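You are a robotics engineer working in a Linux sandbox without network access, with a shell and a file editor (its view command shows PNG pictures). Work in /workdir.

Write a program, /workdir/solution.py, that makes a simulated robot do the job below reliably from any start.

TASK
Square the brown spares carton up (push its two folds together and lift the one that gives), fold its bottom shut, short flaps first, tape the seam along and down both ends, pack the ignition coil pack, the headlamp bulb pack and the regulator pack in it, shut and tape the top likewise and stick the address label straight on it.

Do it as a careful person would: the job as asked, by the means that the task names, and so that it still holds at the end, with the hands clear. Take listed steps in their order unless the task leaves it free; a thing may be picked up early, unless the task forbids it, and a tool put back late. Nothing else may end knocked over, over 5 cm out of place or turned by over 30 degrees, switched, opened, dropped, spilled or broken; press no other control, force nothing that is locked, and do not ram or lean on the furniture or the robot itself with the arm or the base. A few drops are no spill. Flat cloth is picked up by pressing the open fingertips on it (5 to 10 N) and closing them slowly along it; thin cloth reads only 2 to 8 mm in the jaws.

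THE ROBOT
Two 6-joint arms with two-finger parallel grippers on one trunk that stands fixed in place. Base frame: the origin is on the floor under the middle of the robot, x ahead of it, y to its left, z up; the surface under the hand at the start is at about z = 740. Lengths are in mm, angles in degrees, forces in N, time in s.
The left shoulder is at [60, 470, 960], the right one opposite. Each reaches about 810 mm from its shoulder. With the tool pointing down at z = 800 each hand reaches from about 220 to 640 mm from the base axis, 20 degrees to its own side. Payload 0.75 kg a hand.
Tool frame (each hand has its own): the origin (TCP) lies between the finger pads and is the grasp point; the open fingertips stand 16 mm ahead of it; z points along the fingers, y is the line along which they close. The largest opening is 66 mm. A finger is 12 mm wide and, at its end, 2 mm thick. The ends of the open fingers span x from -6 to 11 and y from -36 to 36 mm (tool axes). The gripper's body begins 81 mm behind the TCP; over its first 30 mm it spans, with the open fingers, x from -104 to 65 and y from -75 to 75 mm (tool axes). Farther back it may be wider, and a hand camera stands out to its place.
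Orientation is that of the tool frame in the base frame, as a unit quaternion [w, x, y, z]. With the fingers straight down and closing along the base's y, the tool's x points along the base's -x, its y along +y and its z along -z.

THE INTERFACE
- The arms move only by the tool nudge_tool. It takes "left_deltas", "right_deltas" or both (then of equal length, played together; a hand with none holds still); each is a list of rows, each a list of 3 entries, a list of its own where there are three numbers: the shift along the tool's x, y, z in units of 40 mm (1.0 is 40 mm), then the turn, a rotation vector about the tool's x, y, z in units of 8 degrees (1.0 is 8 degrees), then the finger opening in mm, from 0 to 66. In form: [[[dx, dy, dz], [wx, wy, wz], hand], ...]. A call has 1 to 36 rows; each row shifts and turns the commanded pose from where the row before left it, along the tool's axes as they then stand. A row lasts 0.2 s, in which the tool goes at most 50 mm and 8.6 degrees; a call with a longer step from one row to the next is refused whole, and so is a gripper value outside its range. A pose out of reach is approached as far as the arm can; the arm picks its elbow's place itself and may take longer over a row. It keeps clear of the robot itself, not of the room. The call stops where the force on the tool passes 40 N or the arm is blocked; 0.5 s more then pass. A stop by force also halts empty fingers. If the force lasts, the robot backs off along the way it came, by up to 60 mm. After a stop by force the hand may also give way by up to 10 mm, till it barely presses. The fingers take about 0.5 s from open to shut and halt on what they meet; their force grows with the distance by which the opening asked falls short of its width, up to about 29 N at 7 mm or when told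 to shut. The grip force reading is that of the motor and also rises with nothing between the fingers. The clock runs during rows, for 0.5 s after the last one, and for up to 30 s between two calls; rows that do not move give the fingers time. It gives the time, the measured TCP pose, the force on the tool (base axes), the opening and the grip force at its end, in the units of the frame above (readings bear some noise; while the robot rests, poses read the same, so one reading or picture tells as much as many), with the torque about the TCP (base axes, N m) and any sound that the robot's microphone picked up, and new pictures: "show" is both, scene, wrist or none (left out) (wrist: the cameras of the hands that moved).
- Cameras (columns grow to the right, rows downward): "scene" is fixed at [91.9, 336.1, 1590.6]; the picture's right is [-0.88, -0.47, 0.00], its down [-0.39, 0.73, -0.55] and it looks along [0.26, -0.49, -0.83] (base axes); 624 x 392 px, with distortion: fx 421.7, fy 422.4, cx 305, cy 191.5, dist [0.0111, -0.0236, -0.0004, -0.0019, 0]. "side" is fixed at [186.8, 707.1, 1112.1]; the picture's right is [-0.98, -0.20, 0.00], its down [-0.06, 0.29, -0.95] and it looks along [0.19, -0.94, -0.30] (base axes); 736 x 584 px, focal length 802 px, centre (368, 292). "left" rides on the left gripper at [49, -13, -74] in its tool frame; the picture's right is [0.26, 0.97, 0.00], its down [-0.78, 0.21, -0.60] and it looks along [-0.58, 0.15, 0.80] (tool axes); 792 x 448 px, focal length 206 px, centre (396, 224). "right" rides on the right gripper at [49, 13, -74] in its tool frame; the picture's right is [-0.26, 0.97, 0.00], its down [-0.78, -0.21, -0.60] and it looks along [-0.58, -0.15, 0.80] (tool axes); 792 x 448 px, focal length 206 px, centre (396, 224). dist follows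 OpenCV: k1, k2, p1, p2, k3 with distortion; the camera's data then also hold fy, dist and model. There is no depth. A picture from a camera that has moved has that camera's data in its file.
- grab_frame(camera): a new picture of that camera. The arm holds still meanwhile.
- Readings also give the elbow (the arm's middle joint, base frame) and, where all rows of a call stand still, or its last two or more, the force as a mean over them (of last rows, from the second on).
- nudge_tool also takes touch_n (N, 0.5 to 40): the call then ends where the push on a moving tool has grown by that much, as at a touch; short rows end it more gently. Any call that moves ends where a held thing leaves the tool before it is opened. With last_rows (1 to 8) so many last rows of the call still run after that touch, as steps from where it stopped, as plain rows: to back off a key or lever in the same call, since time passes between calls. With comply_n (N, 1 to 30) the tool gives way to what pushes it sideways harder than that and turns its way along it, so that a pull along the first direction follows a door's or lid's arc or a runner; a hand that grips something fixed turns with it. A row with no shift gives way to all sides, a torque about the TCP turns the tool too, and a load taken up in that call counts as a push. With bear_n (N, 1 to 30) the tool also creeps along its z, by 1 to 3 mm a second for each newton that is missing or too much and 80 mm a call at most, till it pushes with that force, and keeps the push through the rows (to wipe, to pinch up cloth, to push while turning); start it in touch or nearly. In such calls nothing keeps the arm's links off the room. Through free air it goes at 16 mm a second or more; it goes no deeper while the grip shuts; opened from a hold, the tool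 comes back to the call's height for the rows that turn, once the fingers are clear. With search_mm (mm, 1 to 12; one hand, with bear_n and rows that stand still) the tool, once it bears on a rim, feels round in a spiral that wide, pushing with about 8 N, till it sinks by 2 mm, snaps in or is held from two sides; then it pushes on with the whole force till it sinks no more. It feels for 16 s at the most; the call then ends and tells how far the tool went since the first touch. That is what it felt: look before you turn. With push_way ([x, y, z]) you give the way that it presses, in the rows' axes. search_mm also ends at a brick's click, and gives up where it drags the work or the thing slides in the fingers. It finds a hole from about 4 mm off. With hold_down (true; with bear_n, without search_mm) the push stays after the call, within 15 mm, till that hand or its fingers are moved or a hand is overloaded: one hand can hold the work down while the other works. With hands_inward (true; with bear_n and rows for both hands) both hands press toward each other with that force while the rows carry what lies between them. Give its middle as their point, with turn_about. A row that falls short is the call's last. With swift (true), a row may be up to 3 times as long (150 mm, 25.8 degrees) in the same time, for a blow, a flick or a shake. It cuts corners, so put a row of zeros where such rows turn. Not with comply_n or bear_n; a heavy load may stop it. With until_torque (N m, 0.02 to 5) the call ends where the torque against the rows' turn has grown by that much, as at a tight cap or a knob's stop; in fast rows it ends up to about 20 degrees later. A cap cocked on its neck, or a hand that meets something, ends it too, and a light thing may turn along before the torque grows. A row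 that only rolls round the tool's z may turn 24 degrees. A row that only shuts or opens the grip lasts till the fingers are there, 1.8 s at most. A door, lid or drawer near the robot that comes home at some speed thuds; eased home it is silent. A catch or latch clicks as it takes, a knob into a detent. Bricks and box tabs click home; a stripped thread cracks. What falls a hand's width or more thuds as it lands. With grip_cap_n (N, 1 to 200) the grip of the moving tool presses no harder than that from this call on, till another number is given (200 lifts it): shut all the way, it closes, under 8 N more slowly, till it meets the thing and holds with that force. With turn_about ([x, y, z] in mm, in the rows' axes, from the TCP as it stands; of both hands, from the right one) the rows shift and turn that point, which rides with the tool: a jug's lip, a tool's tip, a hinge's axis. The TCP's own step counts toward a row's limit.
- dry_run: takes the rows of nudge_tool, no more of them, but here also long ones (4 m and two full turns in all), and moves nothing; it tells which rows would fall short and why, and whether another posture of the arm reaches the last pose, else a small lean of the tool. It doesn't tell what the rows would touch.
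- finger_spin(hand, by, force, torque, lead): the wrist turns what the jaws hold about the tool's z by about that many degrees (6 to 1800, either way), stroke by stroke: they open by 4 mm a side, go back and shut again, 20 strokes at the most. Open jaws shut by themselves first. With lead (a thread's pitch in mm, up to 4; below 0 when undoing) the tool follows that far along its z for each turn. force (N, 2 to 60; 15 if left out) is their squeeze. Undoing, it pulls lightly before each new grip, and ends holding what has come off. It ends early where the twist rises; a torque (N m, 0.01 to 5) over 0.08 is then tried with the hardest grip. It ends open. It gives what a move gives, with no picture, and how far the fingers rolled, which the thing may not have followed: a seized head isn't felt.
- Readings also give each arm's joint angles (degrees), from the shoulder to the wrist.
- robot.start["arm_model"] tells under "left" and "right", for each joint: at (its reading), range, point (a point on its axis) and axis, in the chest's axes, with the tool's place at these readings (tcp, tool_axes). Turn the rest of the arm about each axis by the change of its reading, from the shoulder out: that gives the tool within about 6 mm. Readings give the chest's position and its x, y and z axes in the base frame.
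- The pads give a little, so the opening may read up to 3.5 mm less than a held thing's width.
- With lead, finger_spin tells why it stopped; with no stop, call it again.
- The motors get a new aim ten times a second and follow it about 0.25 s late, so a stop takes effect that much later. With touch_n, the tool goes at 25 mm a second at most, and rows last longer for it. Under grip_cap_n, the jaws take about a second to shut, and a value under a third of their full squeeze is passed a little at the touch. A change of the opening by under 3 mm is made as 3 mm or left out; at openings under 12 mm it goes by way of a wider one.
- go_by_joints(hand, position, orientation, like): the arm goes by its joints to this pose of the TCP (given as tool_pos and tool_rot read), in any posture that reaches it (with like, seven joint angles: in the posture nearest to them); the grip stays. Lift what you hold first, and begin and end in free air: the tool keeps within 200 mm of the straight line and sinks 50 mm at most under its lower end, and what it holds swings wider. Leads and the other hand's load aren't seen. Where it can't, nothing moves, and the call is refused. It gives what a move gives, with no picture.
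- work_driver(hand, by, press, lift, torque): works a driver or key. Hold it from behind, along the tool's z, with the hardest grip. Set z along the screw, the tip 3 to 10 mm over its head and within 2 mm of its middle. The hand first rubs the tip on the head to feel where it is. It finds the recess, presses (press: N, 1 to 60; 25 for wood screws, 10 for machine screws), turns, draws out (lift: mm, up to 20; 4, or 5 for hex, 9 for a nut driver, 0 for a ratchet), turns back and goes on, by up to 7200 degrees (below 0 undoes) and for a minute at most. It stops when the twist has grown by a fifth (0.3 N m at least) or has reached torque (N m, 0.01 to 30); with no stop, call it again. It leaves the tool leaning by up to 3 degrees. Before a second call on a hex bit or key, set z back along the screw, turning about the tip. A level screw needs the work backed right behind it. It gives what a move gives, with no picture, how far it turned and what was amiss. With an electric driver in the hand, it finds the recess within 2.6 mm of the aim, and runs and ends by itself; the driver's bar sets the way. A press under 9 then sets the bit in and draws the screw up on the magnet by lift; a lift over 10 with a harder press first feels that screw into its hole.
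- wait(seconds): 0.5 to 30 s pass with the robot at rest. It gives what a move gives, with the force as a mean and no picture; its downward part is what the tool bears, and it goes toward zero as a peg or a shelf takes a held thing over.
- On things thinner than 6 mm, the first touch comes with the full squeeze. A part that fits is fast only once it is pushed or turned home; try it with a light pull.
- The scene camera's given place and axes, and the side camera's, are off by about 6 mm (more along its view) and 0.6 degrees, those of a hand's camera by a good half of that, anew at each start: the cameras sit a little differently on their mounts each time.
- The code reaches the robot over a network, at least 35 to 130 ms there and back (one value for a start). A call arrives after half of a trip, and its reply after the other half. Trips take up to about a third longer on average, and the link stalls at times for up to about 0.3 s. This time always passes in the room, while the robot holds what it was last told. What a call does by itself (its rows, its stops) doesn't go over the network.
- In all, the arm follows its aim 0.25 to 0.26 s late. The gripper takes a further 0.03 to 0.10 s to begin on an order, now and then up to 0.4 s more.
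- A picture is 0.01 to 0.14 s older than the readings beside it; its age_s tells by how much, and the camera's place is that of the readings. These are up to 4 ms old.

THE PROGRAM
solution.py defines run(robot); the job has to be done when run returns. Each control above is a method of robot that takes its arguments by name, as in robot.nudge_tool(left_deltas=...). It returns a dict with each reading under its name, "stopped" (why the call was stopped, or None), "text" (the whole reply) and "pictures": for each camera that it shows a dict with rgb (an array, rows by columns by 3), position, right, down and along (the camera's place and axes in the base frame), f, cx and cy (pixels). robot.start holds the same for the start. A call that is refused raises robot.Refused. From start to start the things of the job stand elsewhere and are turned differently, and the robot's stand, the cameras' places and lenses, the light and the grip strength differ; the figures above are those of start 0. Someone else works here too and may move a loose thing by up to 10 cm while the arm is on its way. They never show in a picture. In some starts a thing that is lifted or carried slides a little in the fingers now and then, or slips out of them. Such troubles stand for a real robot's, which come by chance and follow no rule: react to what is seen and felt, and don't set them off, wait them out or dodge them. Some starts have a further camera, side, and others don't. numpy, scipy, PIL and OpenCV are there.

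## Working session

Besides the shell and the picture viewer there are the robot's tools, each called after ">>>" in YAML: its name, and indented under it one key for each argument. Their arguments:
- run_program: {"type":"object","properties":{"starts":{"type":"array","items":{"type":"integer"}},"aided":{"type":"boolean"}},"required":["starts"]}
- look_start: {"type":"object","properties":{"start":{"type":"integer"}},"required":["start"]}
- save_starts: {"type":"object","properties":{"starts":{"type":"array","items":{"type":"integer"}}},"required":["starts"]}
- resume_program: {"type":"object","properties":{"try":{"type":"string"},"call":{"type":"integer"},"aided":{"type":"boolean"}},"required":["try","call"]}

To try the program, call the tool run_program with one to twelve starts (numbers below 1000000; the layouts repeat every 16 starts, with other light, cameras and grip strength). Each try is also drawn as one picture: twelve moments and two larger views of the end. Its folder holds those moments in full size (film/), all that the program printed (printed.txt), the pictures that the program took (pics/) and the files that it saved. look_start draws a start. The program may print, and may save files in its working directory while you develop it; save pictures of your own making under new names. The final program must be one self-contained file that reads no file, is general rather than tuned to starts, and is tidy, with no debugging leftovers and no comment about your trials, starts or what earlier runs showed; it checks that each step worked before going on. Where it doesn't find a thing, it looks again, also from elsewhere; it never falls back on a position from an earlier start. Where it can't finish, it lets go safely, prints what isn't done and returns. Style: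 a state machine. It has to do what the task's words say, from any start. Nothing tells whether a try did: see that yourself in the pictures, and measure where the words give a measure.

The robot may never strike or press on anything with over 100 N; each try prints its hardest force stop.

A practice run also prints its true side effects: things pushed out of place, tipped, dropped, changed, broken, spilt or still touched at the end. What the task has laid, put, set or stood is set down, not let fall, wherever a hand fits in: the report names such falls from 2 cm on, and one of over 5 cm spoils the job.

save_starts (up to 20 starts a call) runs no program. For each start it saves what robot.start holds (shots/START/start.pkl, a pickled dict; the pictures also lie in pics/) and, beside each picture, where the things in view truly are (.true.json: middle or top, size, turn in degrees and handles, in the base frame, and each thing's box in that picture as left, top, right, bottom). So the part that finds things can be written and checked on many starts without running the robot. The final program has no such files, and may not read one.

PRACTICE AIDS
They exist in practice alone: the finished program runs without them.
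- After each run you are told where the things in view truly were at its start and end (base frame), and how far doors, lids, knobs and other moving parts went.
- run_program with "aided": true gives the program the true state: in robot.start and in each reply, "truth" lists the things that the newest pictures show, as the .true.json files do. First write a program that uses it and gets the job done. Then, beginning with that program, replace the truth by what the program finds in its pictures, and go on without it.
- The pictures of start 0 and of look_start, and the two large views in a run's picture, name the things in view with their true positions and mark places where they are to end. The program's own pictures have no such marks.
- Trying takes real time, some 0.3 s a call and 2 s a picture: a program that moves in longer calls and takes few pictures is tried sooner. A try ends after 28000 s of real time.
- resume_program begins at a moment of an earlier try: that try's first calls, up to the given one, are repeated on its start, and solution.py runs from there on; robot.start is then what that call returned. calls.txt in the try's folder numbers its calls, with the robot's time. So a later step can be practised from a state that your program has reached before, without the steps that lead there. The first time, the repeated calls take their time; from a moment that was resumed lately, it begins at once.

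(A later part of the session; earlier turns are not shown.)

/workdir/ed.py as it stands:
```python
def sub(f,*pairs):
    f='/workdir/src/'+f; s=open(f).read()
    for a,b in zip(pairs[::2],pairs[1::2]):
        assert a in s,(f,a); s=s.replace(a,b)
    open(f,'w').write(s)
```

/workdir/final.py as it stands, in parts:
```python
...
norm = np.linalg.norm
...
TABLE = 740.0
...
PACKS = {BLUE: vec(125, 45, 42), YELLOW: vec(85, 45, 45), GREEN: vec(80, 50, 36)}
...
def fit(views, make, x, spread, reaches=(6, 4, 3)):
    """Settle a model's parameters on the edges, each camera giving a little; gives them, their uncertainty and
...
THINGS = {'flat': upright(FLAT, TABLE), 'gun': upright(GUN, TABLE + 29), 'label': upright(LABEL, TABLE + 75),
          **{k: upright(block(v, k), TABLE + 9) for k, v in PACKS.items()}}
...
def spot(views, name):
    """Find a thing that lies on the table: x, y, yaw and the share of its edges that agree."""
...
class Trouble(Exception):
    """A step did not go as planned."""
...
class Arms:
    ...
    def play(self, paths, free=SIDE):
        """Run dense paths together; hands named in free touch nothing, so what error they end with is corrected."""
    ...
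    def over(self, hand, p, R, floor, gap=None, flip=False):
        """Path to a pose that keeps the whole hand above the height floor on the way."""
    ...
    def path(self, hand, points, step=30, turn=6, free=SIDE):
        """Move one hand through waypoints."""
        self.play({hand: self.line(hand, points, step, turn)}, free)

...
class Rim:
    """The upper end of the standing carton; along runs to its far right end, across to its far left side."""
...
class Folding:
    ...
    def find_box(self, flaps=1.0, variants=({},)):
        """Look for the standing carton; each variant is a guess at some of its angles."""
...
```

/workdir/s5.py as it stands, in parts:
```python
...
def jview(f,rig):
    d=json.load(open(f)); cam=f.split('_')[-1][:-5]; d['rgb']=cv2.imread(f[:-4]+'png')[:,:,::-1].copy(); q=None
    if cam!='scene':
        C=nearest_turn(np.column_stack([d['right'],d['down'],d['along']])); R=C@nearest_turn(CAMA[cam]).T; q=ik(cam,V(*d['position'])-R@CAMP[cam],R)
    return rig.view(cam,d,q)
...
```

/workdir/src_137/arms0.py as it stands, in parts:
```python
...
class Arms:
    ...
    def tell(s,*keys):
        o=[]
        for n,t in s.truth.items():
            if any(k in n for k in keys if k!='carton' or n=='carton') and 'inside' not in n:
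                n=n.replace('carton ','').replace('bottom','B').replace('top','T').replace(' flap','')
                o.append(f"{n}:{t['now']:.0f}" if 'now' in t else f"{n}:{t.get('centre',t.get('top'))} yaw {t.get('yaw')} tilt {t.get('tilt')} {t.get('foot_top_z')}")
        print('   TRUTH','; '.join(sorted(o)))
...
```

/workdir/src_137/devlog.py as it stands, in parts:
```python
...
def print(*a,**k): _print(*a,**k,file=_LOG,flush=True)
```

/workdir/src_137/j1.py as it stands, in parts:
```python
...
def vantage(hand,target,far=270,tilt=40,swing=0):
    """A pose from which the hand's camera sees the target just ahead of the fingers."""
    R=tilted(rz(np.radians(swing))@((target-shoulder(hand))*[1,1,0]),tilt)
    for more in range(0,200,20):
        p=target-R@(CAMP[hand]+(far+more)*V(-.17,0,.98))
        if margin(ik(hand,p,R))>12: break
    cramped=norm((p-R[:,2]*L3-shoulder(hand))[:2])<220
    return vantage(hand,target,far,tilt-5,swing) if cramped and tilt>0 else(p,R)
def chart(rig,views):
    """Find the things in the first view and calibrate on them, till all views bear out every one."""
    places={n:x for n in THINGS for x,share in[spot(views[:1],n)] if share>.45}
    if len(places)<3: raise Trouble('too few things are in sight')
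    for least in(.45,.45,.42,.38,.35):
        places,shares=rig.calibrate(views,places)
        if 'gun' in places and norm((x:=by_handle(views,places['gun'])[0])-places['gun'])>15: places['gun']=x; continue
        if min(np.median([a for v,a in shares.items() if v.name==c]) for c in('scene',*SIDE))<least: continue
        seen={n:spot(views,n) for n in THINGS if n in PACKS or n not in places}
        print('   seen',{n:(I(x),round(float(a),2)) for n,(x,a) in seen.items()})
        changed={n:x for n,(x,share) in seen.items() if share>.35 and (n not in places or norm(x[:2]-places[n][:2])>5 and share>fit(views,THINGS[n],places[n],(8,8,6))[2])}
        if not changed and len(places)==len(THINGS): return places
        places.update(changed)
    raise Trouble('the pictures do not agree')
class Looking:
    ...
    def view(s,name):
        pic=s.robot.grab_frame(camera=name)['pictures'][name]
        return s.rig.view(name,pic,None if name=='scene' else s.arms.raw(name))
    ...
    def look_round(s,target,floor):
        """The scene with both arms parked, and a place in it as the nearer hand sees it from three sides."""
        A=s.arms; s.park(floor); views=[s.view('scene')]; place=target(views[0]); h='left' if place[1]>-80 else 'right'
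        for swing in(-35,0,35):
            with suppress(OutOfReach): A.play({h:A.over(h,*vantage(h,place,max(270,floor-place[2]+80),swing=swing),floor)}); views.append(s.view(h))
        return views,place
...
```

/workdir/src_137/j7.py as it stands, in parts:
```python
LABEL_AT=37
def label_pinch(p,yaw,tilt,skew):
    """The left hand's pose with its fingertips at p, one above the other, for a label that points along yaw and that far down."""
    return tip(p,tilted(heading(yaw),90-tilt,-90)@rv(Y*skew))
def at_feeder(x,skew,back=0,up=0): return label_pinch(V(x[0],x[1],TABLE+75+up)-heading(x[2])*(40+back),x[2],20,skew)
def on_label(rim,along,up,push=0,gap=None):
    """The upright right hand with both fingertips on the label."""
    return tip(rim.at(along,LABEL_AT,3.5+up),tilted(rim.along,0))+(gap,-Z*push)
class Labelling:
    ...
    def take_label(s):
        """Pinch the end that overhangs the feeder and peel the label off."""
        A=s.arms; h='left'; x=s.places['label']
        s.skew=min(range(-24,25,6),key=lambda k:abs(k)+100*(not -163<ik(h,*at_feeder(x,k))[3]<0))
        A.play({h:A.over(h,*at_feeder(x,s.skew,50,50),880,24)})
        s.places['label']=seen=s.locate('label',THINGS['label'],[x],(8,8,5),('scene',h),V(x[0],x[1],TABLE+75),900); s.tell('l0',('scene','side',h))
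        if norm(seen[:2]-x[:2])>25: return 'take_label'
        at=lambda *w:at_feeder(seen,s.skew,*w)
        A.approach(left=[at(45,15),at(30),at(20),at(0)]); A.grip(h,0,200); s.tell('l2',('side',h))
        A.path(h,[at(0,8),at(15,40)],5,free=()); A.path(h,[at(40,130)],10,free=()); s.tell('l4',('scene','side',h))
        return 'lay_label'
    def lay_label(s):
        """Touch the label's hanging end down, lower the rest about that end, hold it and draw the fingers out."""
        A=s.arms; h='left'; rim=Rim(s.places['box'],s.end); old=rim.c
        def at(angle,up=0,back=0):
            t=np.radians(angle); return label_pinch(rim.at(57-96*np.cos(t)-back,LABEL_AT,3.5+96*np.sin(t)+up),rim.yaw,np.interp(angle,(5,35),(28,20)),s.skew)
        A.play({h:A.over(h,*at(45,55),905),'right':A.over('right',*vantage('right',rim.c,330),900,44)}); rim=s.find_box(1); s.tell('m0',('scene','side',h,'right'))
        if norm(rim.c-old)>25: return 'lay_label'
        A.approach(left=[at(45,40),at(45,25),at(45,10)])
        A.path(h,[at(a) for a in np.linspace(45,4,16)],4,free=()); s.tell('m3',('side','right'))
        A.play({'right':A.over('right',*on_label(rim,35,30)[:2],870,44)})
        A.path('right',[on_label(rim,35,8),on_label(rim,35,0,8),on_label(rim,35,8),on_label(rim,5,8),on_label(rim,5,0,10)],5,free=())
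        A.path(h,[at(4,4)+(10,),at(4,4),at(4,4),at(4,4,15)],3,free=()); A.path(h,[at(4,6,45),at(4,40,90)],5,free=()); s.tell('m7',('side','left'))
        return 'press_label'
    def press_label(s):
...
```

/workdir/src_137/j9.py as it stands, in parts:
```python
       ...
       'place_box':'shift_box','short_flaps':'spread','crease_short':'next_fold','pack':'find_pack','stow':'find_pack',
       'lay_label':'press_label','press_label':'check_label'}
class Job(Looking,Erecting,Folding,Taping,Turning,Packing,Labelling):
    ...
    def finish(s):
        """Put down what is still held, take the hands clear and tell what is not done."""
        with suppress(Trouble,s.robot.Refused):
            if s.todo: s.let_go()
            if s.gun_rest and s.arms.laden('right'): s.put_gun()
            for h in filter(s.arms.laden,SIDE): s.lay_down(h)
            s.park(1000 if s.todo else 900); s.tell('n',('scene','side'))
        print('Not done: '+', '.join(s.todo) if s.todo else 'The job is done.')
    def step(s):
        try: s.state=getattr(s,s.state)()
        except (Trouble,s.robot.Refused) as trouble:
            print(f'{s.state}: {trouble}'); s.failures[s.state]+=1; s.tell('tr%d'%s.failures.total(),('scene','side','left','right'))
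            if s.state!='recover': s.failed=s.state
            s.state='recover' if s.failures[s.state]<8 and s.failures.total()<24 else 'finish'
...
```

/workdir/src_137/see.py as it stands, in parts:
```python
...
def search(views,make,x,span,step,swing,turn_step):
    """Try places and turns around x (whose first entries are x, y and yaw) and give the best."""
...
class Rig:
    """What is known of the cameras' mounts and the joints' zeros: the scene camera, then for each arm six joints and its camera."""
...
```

```bash
cd /workdir && python3 - <<'E'
from ed import sub
sub('j1.py',"""        seen={n:spot(views,n) for n in THINGS if n in PACKS or n not in places}
""","""        places={n:x for n,x in places.items() if fit(views,THINGS[n],x,(8,8,6))[2]>.35}
        seen={n:spot(views,n) for n in THINGS if n in PACKS or n not in places}
""")
sub('j7.py',"""def on_label(""","""def over_lid(rim,skew,angle,up=0,back=0):
    \"\"\"The left hand's pose while the label rises at that angle from its far end on the lid.\"\"\"
    t=np.radians(angle); return label_pinch(rim.at(57-96*np.cos(t)-back,LABEL_AT,3.5+96*np.sin(t)+up),rim.yaw,np.interp(angle,(5,35),(28,20)),skew)
def label_skew(x):
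    \"\"\"The least turn of the hand against the label that keeps the forearm's roll off its limit.\"\"\"
    postures={skew:ik('left',*at_feeder(x,skew)) for skew in range(-24,25,6)}
    return min((skew for skew,q in postures.items() if q is not None and -163<q[3]<0),key=abs,default=0)
def on_label(""",
"""        A=s.arms; h='left'; x=s.places['label']
        s.skew=min(range(-24,25,6),key=lambda k:abs(k)+100*(not -163<ik(h,*at_feeder(x,k))[3]<0))
""","""        A=s.arms; h='left'; x=s.places['label']; s.skew=label_skew(x)
""",
"""s.tell('l4',('scene','side',h))
        return 'lay_label'
""","""s.tell('l4',('scene','side',h))
        A.play({h:A.over(h,*over_lid(Rim(s.places['box'],s.end),s.skew,45,55),905)})
        if fit([s.view('scene')],THINGS['label'],seen,(3,3,2))[2]>.7: raise Trouble('the label has stayed on the feeder')
        return 'aim_label'
    def find_label(s):
        \"\"\"Look for the label on its feeder, from several sides.\"\"\"
        x,share=spot(s.look_round(lambda scene:V(*spot([scene],'label')[0][:2],TABLE+75),950)[0],'label')
        if share<.35: raise Trouble('the label is not to be seen')
        s.places['label']=x; return 'take_label'
    def aim_label(s):
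        \"\"\"Hold the label over the lid, and see that the carton is still there.\"\"\"
        A=s.arms; rim=Rim(s.places['box'],s.end)
        A.play({'left':A.over('left',*over_lid(rim,s.skew,45,55),905),'right':A.over('right',*vantage('right',rim.c,330),900,44)})
        return 'lay_label' if norm(s.find_box(1).c-rim.c)<25 else 'aim_label'
""",
"""        A=s.arms; h='left'; rim=Rim(s.places['box'],s.end); old=rim.c
        def at(angle,up=0,back=0):
            t=np.radians(angle); return label_pinch(rim.at(57-96*np.cos(t)-back,LABEL_AT,3.5+96*np.sin(t)+up),rim.yaw,np.interp(angle,(5,35),(28,20)),s.skew)
        A.play({h:A.over(h,*at(45,55),905),'right':A.over('right',*vantage('right',rim.c,330),900,44)}); rim=s.find_box(1); s.tell('m0',('scene','side',h,'right'))
        if norm(rim.c-old)>25: return 'lay_label'
""","""        A=s.arms; h='left'; rim=Rim(s.places['box'],s.end); at=lambda *w:over_lid(rim,s.skew,*w)
""")
sub('j9.py',"""       'lay_label':'press_label',""","""       'take_label':'find_label','lay_label':'press_label',""",
"with suppress(Trouble,s.robot.Refused):","with suppress(Exception):",
"""        except (Trouble,s.robot.Refused) as trouble:
""","""        except Exception as trouble:
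""")
E
grep -n "^step\|^finish\|^lay_label\|^take_label\|^at:\|^chart" info.txt; python3 s5.py 138_start81 138_start82 138_start88 138_start89 133_start77 138_start90 | cut -c1-250
```

```text
99:chart: |n=name c=camera v=view a=agreed
138_start81 8 1 1, 6 1 1, 7 1 0, 5 1 1, 4 2 0 label 550 185 -4 shares 74 69 70 85 71 80 ['flat', 'gun', 1, 2, 3, 'label'] || first 676 45 3 0.61 | label:0.8 1:0.69 2:0.85 3:0.71 | 1:0.7 2:0.85 3:0.72
138_start82 -1 0 0, -2 1 0, -2 0 0, -1 0 0, -2 0 0 label 589 198 -28 shares 72 67 82 72 81 63 ['flat', 'gun', 'label', 1, 2, 3] || first 591 185 -28 0.96 | 1:0.72 2:0.81 3:0.62
138_start88 4 4 0, 0 4 0, -1 1 1, 1 2 1, 0 2 1 label 508 102 -25 shares 74 71 80 69 80 66 ['flat', 'gun', 'label', 1, 2, 3] || first 514 103 -25 0.82 | 1:0.69 2:0.8 3:0.66
138_start89 7 2 1, 10 4 1, 4 2 0, 4 1 0, 5 0 0, 5 0 0 label 594 94 -1 shares 72 70 86 69 81 63 ['flat', 'gun', 'label', 1, 2, 3] || first 585 87 0 0.96 | 1:0.69 2:0.8 3:0.63 | 1:0.69 2:0.8 3:0.63
133_start77 -2 2 0, -3 1 0, -3 2 0, -1 1 0, -1 0 -4 label 566 113 -26 shares 71 71 82 72 76 66 ['flat', 'gun', 'label', 1, 2, 3] || first 578 103 -25 1.00 | 1:0.71 2:0.76 3:0.72
138_start90 2 -6 0, 4 -5 0, 4 -4 -1, 3 -3 -1, 3 -5 0 label 571 105 10 shares 63 71 81 70 74 71 ['flat', 'gun', 'label', 1, 2, 3] || first 570 113 10 0.95 | 1:0.7 2:0.74 3:0.7
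```

```bash
cd /workdir && cat > /tmp/a.py <<'E'
import sys; sys.path.insert(0,'/workdir')
from s5 import *
for d in sorted(glob.glob('runs/13[38]_start*')):
    if 'done.' not in open(d+'/printed.txt').read(): continue
    fs=sorted(glob.glob(d+'/pics/*_scene.json')); rig=Rig(); L=LAY[int(d.split('start')[1])%16]
    v0=jview(fs[1],rig); rig.levels={'scene':v0.levels}; x=fit([v0],THINGS['label'],search([v0],THINGS['label'],tru(L,'label'),20,4,6,3),(8,8,5))[0]
    print(d[5:],[round(float(fit([jview(f,rig)],THINGS['label'],x,(3,3,2))[2]),2) for f in [fs[1]]+fs[-5:]+sorted(glob.glob(d+'/pics/*_scene.json'))[:0]])
E
python3 /tmp/a.py; grep -n "^def fit" -A16 src/see.py | cut -c1-220
```

```text
133_start68 [0.85, 0.81, 0.0, 0.0, 0.0, 0.0]
133_start69 [0.93, 0.08, 0.8, 0.0, 0.0, 0.0]
133_start70 [0.94, 0.94, 0.93, 0.01, 0.02, 0.02]
133_start72 [0.67, 0.66, 0.64, 0.0, 0.0, 0.0]
133_start73 [0.99, 0.99, 0.99, 0.0, 0.0, 0.0]
133_start74 [0.76, 0.76, 0.79, 0.0, 0.0, 0.0]
133_start76 [0.93, 1.0, 1.0, 0.0, 0.0, 0.0]
133_start78 [0.85, 0.85, 0.8, 0.0, 0.0, 0.0]
133_start79 [0.92, 0.92, 0.89, 0.0, 0.0, 0.0]
138_start80 [0.93, 0.97, 0.9, 0.02, 0.0, 0.0]
138_start82 [0.96, 0.96, 0.96, 0.02, 0.02, 0.02]
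138_start83 [1.0, 1.0, 1.0, 0.0, 0.0, 0.0]
138_start84 [0.97, 0.97, 0.97, 0.0, 0.0, 0.0]
138_start85 [0.81, 0.8, 0.91, 0.0, 0.0, 0.0]
138_start86 [0.97, 0.97, 0.93, 0.0, 0.0, 0.0]
138_start87 [0.87, 0.87, 0.87, 0.0, 0.01, 0.0]
138_start88 [0.82, 0.97, 0.88, 0.0, 0.0, 0.0]
138_start89 [0.96, 0.0, 0.0, 0.0, 0.0, 0.0]
138_start90 [0.94, 0.94, 0.95, 0.0, 0.0, 0.0]
138_start91 [0.82, 0.97, 0.88, 0.0, 0.0, 0.0]
138:def fit(views,make,x,spread,reaches=(6,4,3)):
139-    """Settle a model's parameters on the edges, each camera giving a little; gives them, their uncertainty and the share of edges that agree."""
140-    n=len(x); x=mean=np.r_[x,np.zeros(6*len(views))]; spread=np.r_[spread,np.tile(WOBBLE,len(views))]; views=[copy.copy(v) for v in views]; mounts=[(v.p,v.R) for v in views]
141-    def camera(i,x): return mounts[i][0]+x[n+6*i:][:3],mounts[i][1]@rv(x[n+6*i+3:][:3])
142-    for reach in reaches:
143-        shape=make(x[:n])
144-        for i,v in enumerate(views): v.p,v.R=camera(i,x)
145-        found={i:o for i,v in enumerate(views) if (o:=measure(v,shape,reach))}
146-        if not found: return x[:n],spread[:n],0.
147-        w=np.concatenate([o['clear'] for o in found.values()])
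148-        def misfit(y):
149-            m=shape if (y[:n]==x[:n]).all() else make(y[:n]); return w*.5,np.concatenate([offsets(views[i],o,m,*camera(i,y)) for i,o in found.items()])
150-        x,H,r=solve(misfit,x,spread,mean,max(.7,reach/4))
151-    return x[:n],np.sqrt(np.diag(np.linalg.inv(H)))[:n],(w*(np.abs(r)<1.6)).sum()/max(sum(o['open'].sum() for o in found.values()),len(w)*.4)
152-WOBBLE=V(1,1,1,.2,.2,.2)
153-def contrast(view,o,uv,margin):
154-    """How much more of the material lies just inside the outline than just outside, for each set of pixels."""
```

```bash
cd /workdir && python3 - <<'E'
from ed import sub
sub('j7.py',"(3,3,2))[2]>.7","(3,3,2))[2]>.5")
E
cat mock.py | cut -c1-240; grep -n "^== " runs/126_start60/log.txt | awk '{print NR-1, $2,$4}' | tail -7
```

```text
"""mock.py run state-index state [n states] [patch]: run the states kinematically, to catch errors and reach failures"""
import sys,re,glob,pickle
src=''.join(open(f'src/{n}.py').read() for n in('head','kin','see','arms'))
job=''.join(open(f).read() for f in sorted(glob.glob('src/j?.py')))
exec(compile(src+job.replace('raise Trouble(','warn(').replace("if b==8 and","if 0 and"),'all','exec')); LINES=(src+job).split('\n')
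def I(v): return ' '.join(str(int(round(x))) for x in v)
def warn(m): print('   warn:',m)
d=pickle.load(open(glob.glob(f'runs/{sys.argv[1]}*/job.pkl')[0],'rb')); j,a,r,n,T,_=pickle.loads(list(d.values())[int(sys.argv[2])])
class Fake:
    n=0; rows=0; start=a['now']; Refused=KeyError
    def nudge_tool(s,**k):
        A=JOB.arms; now=dict(A.now,stopped=None,text='snap'); s.n+=1; s.rows+=max(len(v) for a,v in k.items() if 'deltas' in a)+2.5
        for h in SIDE:
            if h+'_deltas' in k:
                q=ikn(h,*A.goal[h],A.joints(h))-JOB.rig.zeros(h)[:6]; p,R=fk(h,q); now.update({h+'_tool_pos':p,h+'_tool_rot':list(np.roll(Rot.from_matrix(R).as_quat(),1)),h+'_joint angles':np.insert(q,2,0),h+'_finger_gap':A.gap[h] or 22})
        return now
    def wait(s,**k): return JOB.arms.now
JOB=Job(Fake()); JOB.__dict__.update(j); JOB.arms.__dict__.update(a); JOB.rig.__dict__.update(r); JOB.state=sys.argv[3]
JOB.unpacked=[Pack(*k) if isinstance(k,tuple) else Pack(k,PACKS[k],None).resting(JOB.places[k],JOB.level(JOB.places[k])) for k in JOB.unpacked]
if not isinstance(JOB.gun_rest,tuple): JOB.gun_rest=None
Job.tell=lambda *a:None; Job.view=lambda *a:type('v',(),{'shows':lambda s,k,p:np.ones(p.shape[:-1])})(); Job.locate=lambda s,w,m,g,*a,**k:np.array(g[0],float); Job.find_gun_in_hand=lambda s:True; Job.find_held=lambda s,*a:a[-1]
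_c=Arms.commands; LEAST={}
def commands(s,h,path):
    out=_c(s,h,path); q=s.joints(h)
    for w in path: n=ikn(h,*w[:2],q); LEAST[h]=min(LEAST.get(h,99),margin(n)); LEAST['jump']=max(LEAST.get('jump',0),np.abs(n-q).max()); q=n
    LEAST['stand']=min(LEAST.get('stand',99),clearance(STAND,[w[:2] for w in path])); return out
Arms.commands=commands
if len(sys.argv)>5: exec(sys.argv[5])
import traceback
try:
    for i in range(int(sys.argv[4]) if len(sys.argv)>4 else 1):
        st=JOB.state; LEAST.clear(); JOB.state=getattr(JOB,st)(); print(st,'calls',JOB.robot.n,'t',round(JOB.robot.rows*.2),{k:round(v) for k,v in LEAST.items()})
        if not JOB.state: break
except Exception as e:
    for f in traceback.extract_tb(e.__traceback__)[1:]: print(f.name,'|',LINES[f.lineno-1].strip()[:130] if f.filename=='all' else '')
    print(repr(e))
55 check_tape 496
56 take_label 498
57 lay_label 514
58 press_label 526
59 check_label 532
60 finish 533
61 end 540
```

```bash
cd /workdir && ls && cat src/j7.py && cat src/j9.py
```

```text
__pycache__
b.sh
cal.pkl
cal.py
ch.py
chk.py
crop.py
d1.py
d2.py
dev.py
e1.py
ed.py
ends.py
exp
f1.py
final.py
fitK.py
fitf.py
fitf2.py
fitk.py
fix0.pkl
fix10.pkl
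fix5.pkl
hull.py
hull2.py
info.txt
k1.py
k2.py
k3.py
k4.py
k5.py
k6.py
last.sh
lay.pkl
lay.py
lay2.py
lg.sh
mk.sh
mock.py
mont.py
names.py
o1.py
o10.py
o11.py
o12.py
o13.py
o14.py
o15.py
o16.py
o17.py
o18.py
o19.py
o2.py
o20.py
o21.py
o22.py
o23.py
o24.py
o25.py
o3.py
o4.py
o5.py
o6.py
o7.py
o8.py
o9.py
ov.py
pdev.py
pics
pj.py
pretty.py
pv.py
reach.py
runs
s1.py
s10.py
s11.py
s12.py
s13.py
s14.py
s15.py
s16.py
s17.py
s18.py
s19.py
s2.py
s20.py
s21.py
s3.py
s4.py
s5.py
s6.py
s7.py
s8.py
s9.py
shots
sm.sh
solution.py
src
src_102
src_104
src_117
src_126
src_132
src_137
start0
t1.py
t10.py
t11.py
t12.py
t2.py
t3.py
t4.py
t5.py
t6.py
t7.py
t8.py
t9.py
tidy.py
tools_show.py
top.py
two.py
up.py
v

LABEL_AT=37
def label_pinch(p,yaw,tilt,skew):
    """The left hand's pose with its fingertips at p, one above the other, for a label that points along yaw and that far down."""
    return tip(p,tilted(heading(yaw),90-tilt,-90)@rv(Y*skew))
def at_feeder(x,skew,back=0,up=0): return label_pinch(V(x[0],x[1],TABLE+75+up)-heading(x[2])*(40+back),x[2],20,skew)
def over_lid(rim,skew,angle,up=0,back=0):
    """The left hand's pose while the label rises at that angle from its far end on the lid."""
    t=np.radians(angle); return label_pinch(rim.at(57-96*np.cos(t)-back,LABEL_AT,3.5+96*np.sin(t)+up),rim.yaw,np.interp(angle,(5,35),(28,20)),skew)
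def label_skew(x):
    """The least turn of the hand against the label that keeps the forearm's roll off its limit."""
    postures={skew:ik('left',*at_feeder(x,skew)) for skew in range(-24,25,6)}
    return min((skew for skew,q in postures.items() if q is not None and -163<q[3]<0),key=abs,default=0)
def on_label(rim,along,up,push=0,gap=None):
    """The upright right hand with both fingertips on the label."""
    return tip(rim.at(along,LABEL_AT,3.5+up),tilted(rim.along,0))+(gap,-Z*push)
class Labelling:
    """Sticking the label on."""
    def take_label(s):
        """Pinch the end that overhangs the feeder and peel the label off."""
        A=s.arms; h='left'; x=s.places['label']; s.skew=label_skew(x)
        A.play({h:A.over(h,*at_feeder(x,s.skew,50,50),880,24)})
        s.places['label']=seen=s.locate('label',THINGS['label'],[x],(8,8,5),('scene',h),V(x[0],x[1],TABLE+75),900); s.tell('l0',('scene','side',h))
        if norm(seen[:2]-x[:2])>25: return 'take_label'
        at=lambda *w:at_feeder(seen,s.skew,*w)
        A.approach(left=[at(45,15),at(30),at(20),at(0)]); A.grip(h,0,200); s.tell('l2',('side',h))
        A.path(h,[at(0,8),at(15,40)],5,free=()); A.path(h,[at(40,130)],10,free=()); s.tell('l4',('scene','side',h))
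        A.play({h:A.over(h,*over_lid(Rim(s.places['box'],s.end),s.skew,45,55),905)})
        if fit([s.view('scene')],THINGS['label'],seen,(3,3,2))[2]>.5: raise Trouble('the label has stayed on the feeder')
        return 'aim_label'
    def find_label(s):
        """Look for the label on its feeder, from several sides."""
        x,share=spot(s.look_round(lambda scene:V(*spot([scene],'label')[0][:2],TABLE+75),950)[0],'label')
        if share<.35: raise Trouble('the label is not to be seen')
        s.places['label']=x; return 'take_label'
    def aim_label(s):
        """Hold the label over the lid, and see that the carton is still there."""
        A=s.arms; rim=Rim(s.places['box'],s.end)
        A.play({'left':A.over('left',*over_lid(rim,s.skew,45,55),905),'right':A.over('right',*vantage('right',rim.c,330),900,44)})
        return 'lay_label' if norm(s.find_box(1).c-rim.c)<25 else 'aim_label'
    def lay_label(s):
        """Touch the label's hanging end down, lower the rest about that end, hold it and draw the fingers out."""
        A=s.arms; h='left'; rim=Rim(s.places['box'],s.end); at=lambda *w:over_lid(rim,s.skew,*w)
        A.approach(left=[at(45,40),at(45,25),at(45,10)])
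        A.path(h,[at(a) for a in np.linspace(45,4,16)],4,free=()); s.tell('m3',('side','right'))
        A.play({'right':A.over('right',*on_label(rim,35,30)[:2],870,44)})
        A.path('right',[on_label(rim,35,8),on_label(rim,35,0,8),on_label(rim,35,8),on_label(rim,5,8),on_label(rim,5,0,10)],5,free=())
        A.path(h,[at(4,4)+(10,),at(4,4),at(4,4),at(4,4,15)],3,free=()); A.path(h,[at(4,6,45),at(4,40,90)],5,free=()); s.tell('m7',('side','left'))
        return 'press_label'
    def press_label(s):
        A=s.arms; rim=Rim(s.places['box'],s.end)
        for gap,spots in((54,(-12,-30,-46,10,29,46)),(18,(46,23,0,-23,-46))):
            A.path('right',[on_label(rim,a,*w,gap) for a in spots for w in((8,0),(0,7),(8,0))],8,free=())
        A.path('right',[on_label(rim,0,80)]); return 'check_label'
    def check_label(s):
        """See that the label lies straight on the lid."""
        A=s.arms; rim=Rim(s.places['box'],s.end); A.play({h:A.over(h,*vantage(h,rim.c,300),900,66) for h in SIDE}); rim=s.find_box(1)
        x=s.locate('label',upright(LABEL,rim.c[2]+3),[V(*rim.at(0,LABEL_AT,0)[:2],rim.yaw)],(8,8,5),('scene',*SIDE),rim.c,900)
        if abs(x[2]-rim.yaw)<8 and norm(x[:2]-rim.at(0,LABEL_AT,0)[:2])<20: s.tick('sticking the label on straight')
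        return 'finish'

RETRY={**dict.fromkeys(('square','reopen','upend'),'inspect'),**dict.fromkeys(('take_gun','aim_gun','hold_flaps','tape','tape_on','cut','put_gun'),'find_gun'),
       'place_box':'shift_box','short_flaps':'spread','crease_short':'next_fold','pack':'find_pack','stow':'find_pack',
       'take_label':'find_label','lay_label':'press_label','press_label':'check_label'}
class Job(Looking,Erecting,Folding,Taping,Turning,Packing,Labelling):
    """The state machine: each state is a method that gives the name of the next one."""
    def __init__(s,robot):
        s.robot=robot; s.rig=Rig(); s.arms=Arms(robot,s.rig); s.state='survey'; s.failures=Counter(); s.places={}; s.unpacked=[]
        s.eye=s.end=s.failed=s.then=s.gun_rest=s.held=s.skew=None; s.strip_laid=s.aside=False; s.sprung=2; s.taped_twice=set()
        s.todo=['squaring the carton','folding the bottom','taping the bottom','packing','folding the top','taping the top','sticking the label on straight']
    def tick(s,part):
        if part in s.todo: s.todo.remove(part)
    def let_go(s):
        """Take all push off and back the hands away; what is being carried stays in the hand."""
        A=s.arms; A.both(*[[A.pose(h)+(None,O)] for h in SIDE],free=())
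        for h in SIDE:
            if A.laden(h): continue
            if A.gap[h]==0 and A.opening(h)>1: A.grip(h,min(66,A.opening(h)+20),200)
            p,R=A.goal[h]; backs=[(p-R[:,2]*d+Z*5,R) for d in(100,60,30,15)]; backs=[w for w in backs if slack(h,[w])>0 and spare_reach(h,*w)>8]
            if backs and lowest(p,R)<1010: A.path(h,backs[:1],15,free=())
    def lay_down(s,hand):
        """Lower a pack until something bears it, and open the hand."""
        A=s.arms
        for _ in range(30):
            A.shift(hand,-Z*8,8,())
            if A.error(hand)[2]>7: break
        A.carry(hand); A.grip(hand,min(66,A.opening(hand)+12),200,2); A.shift(hand,Z*60,15,())
    def recover(s):
        """Get clear after a step has failed, and choose the state that takes the job up again."""
        A=s.arms; s.let_go()
        if s.gun_rest and A.laden('right'): return 'put_gun'
        if s.failed=='stow' and A.laden('right'): return 'stow'
        for h in filter(A.laden,SIDE): s.lay_down(h)
        return RETRY.get(s.failed,s.failed)
    def finish(s):
        """Put down what is still held, take the hands clear and tell what is not done."""
        with suppress(Exception):
            if s.todo: s.let_go()
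            if s.gun_rest and s.arms.laden('right'): s.put_gun()
            for h in filter(s.arms.laden,SIDE): s.lay_down(h)
            s.park(1000 if s.todo else 900); s.tell('n',('scene','side'))
        print('Not done: '+', '.join(s.todo) if s.todo else 'The job is done.')
    def step(s):
        try: s.state=getattr(s,s.state)()
        except Exception as trouble:
            print(f'{s.state}: {trouble}'); s.failures[s.state]+=1; s.tell('tr%d'%s.failures.total(),('scene','side','left','right'))
            if s.state!='recover': s.failed=s.state
            s.state='recover' if s.failures[s.state]<8 and s.failures.total()<24 else 'finish'
    def work(s):
        for steps in count():
            if not s.state: break
            if steps>200: s.state='finish'
            s.step()
def run(robot):
    Job(robot).work()
```

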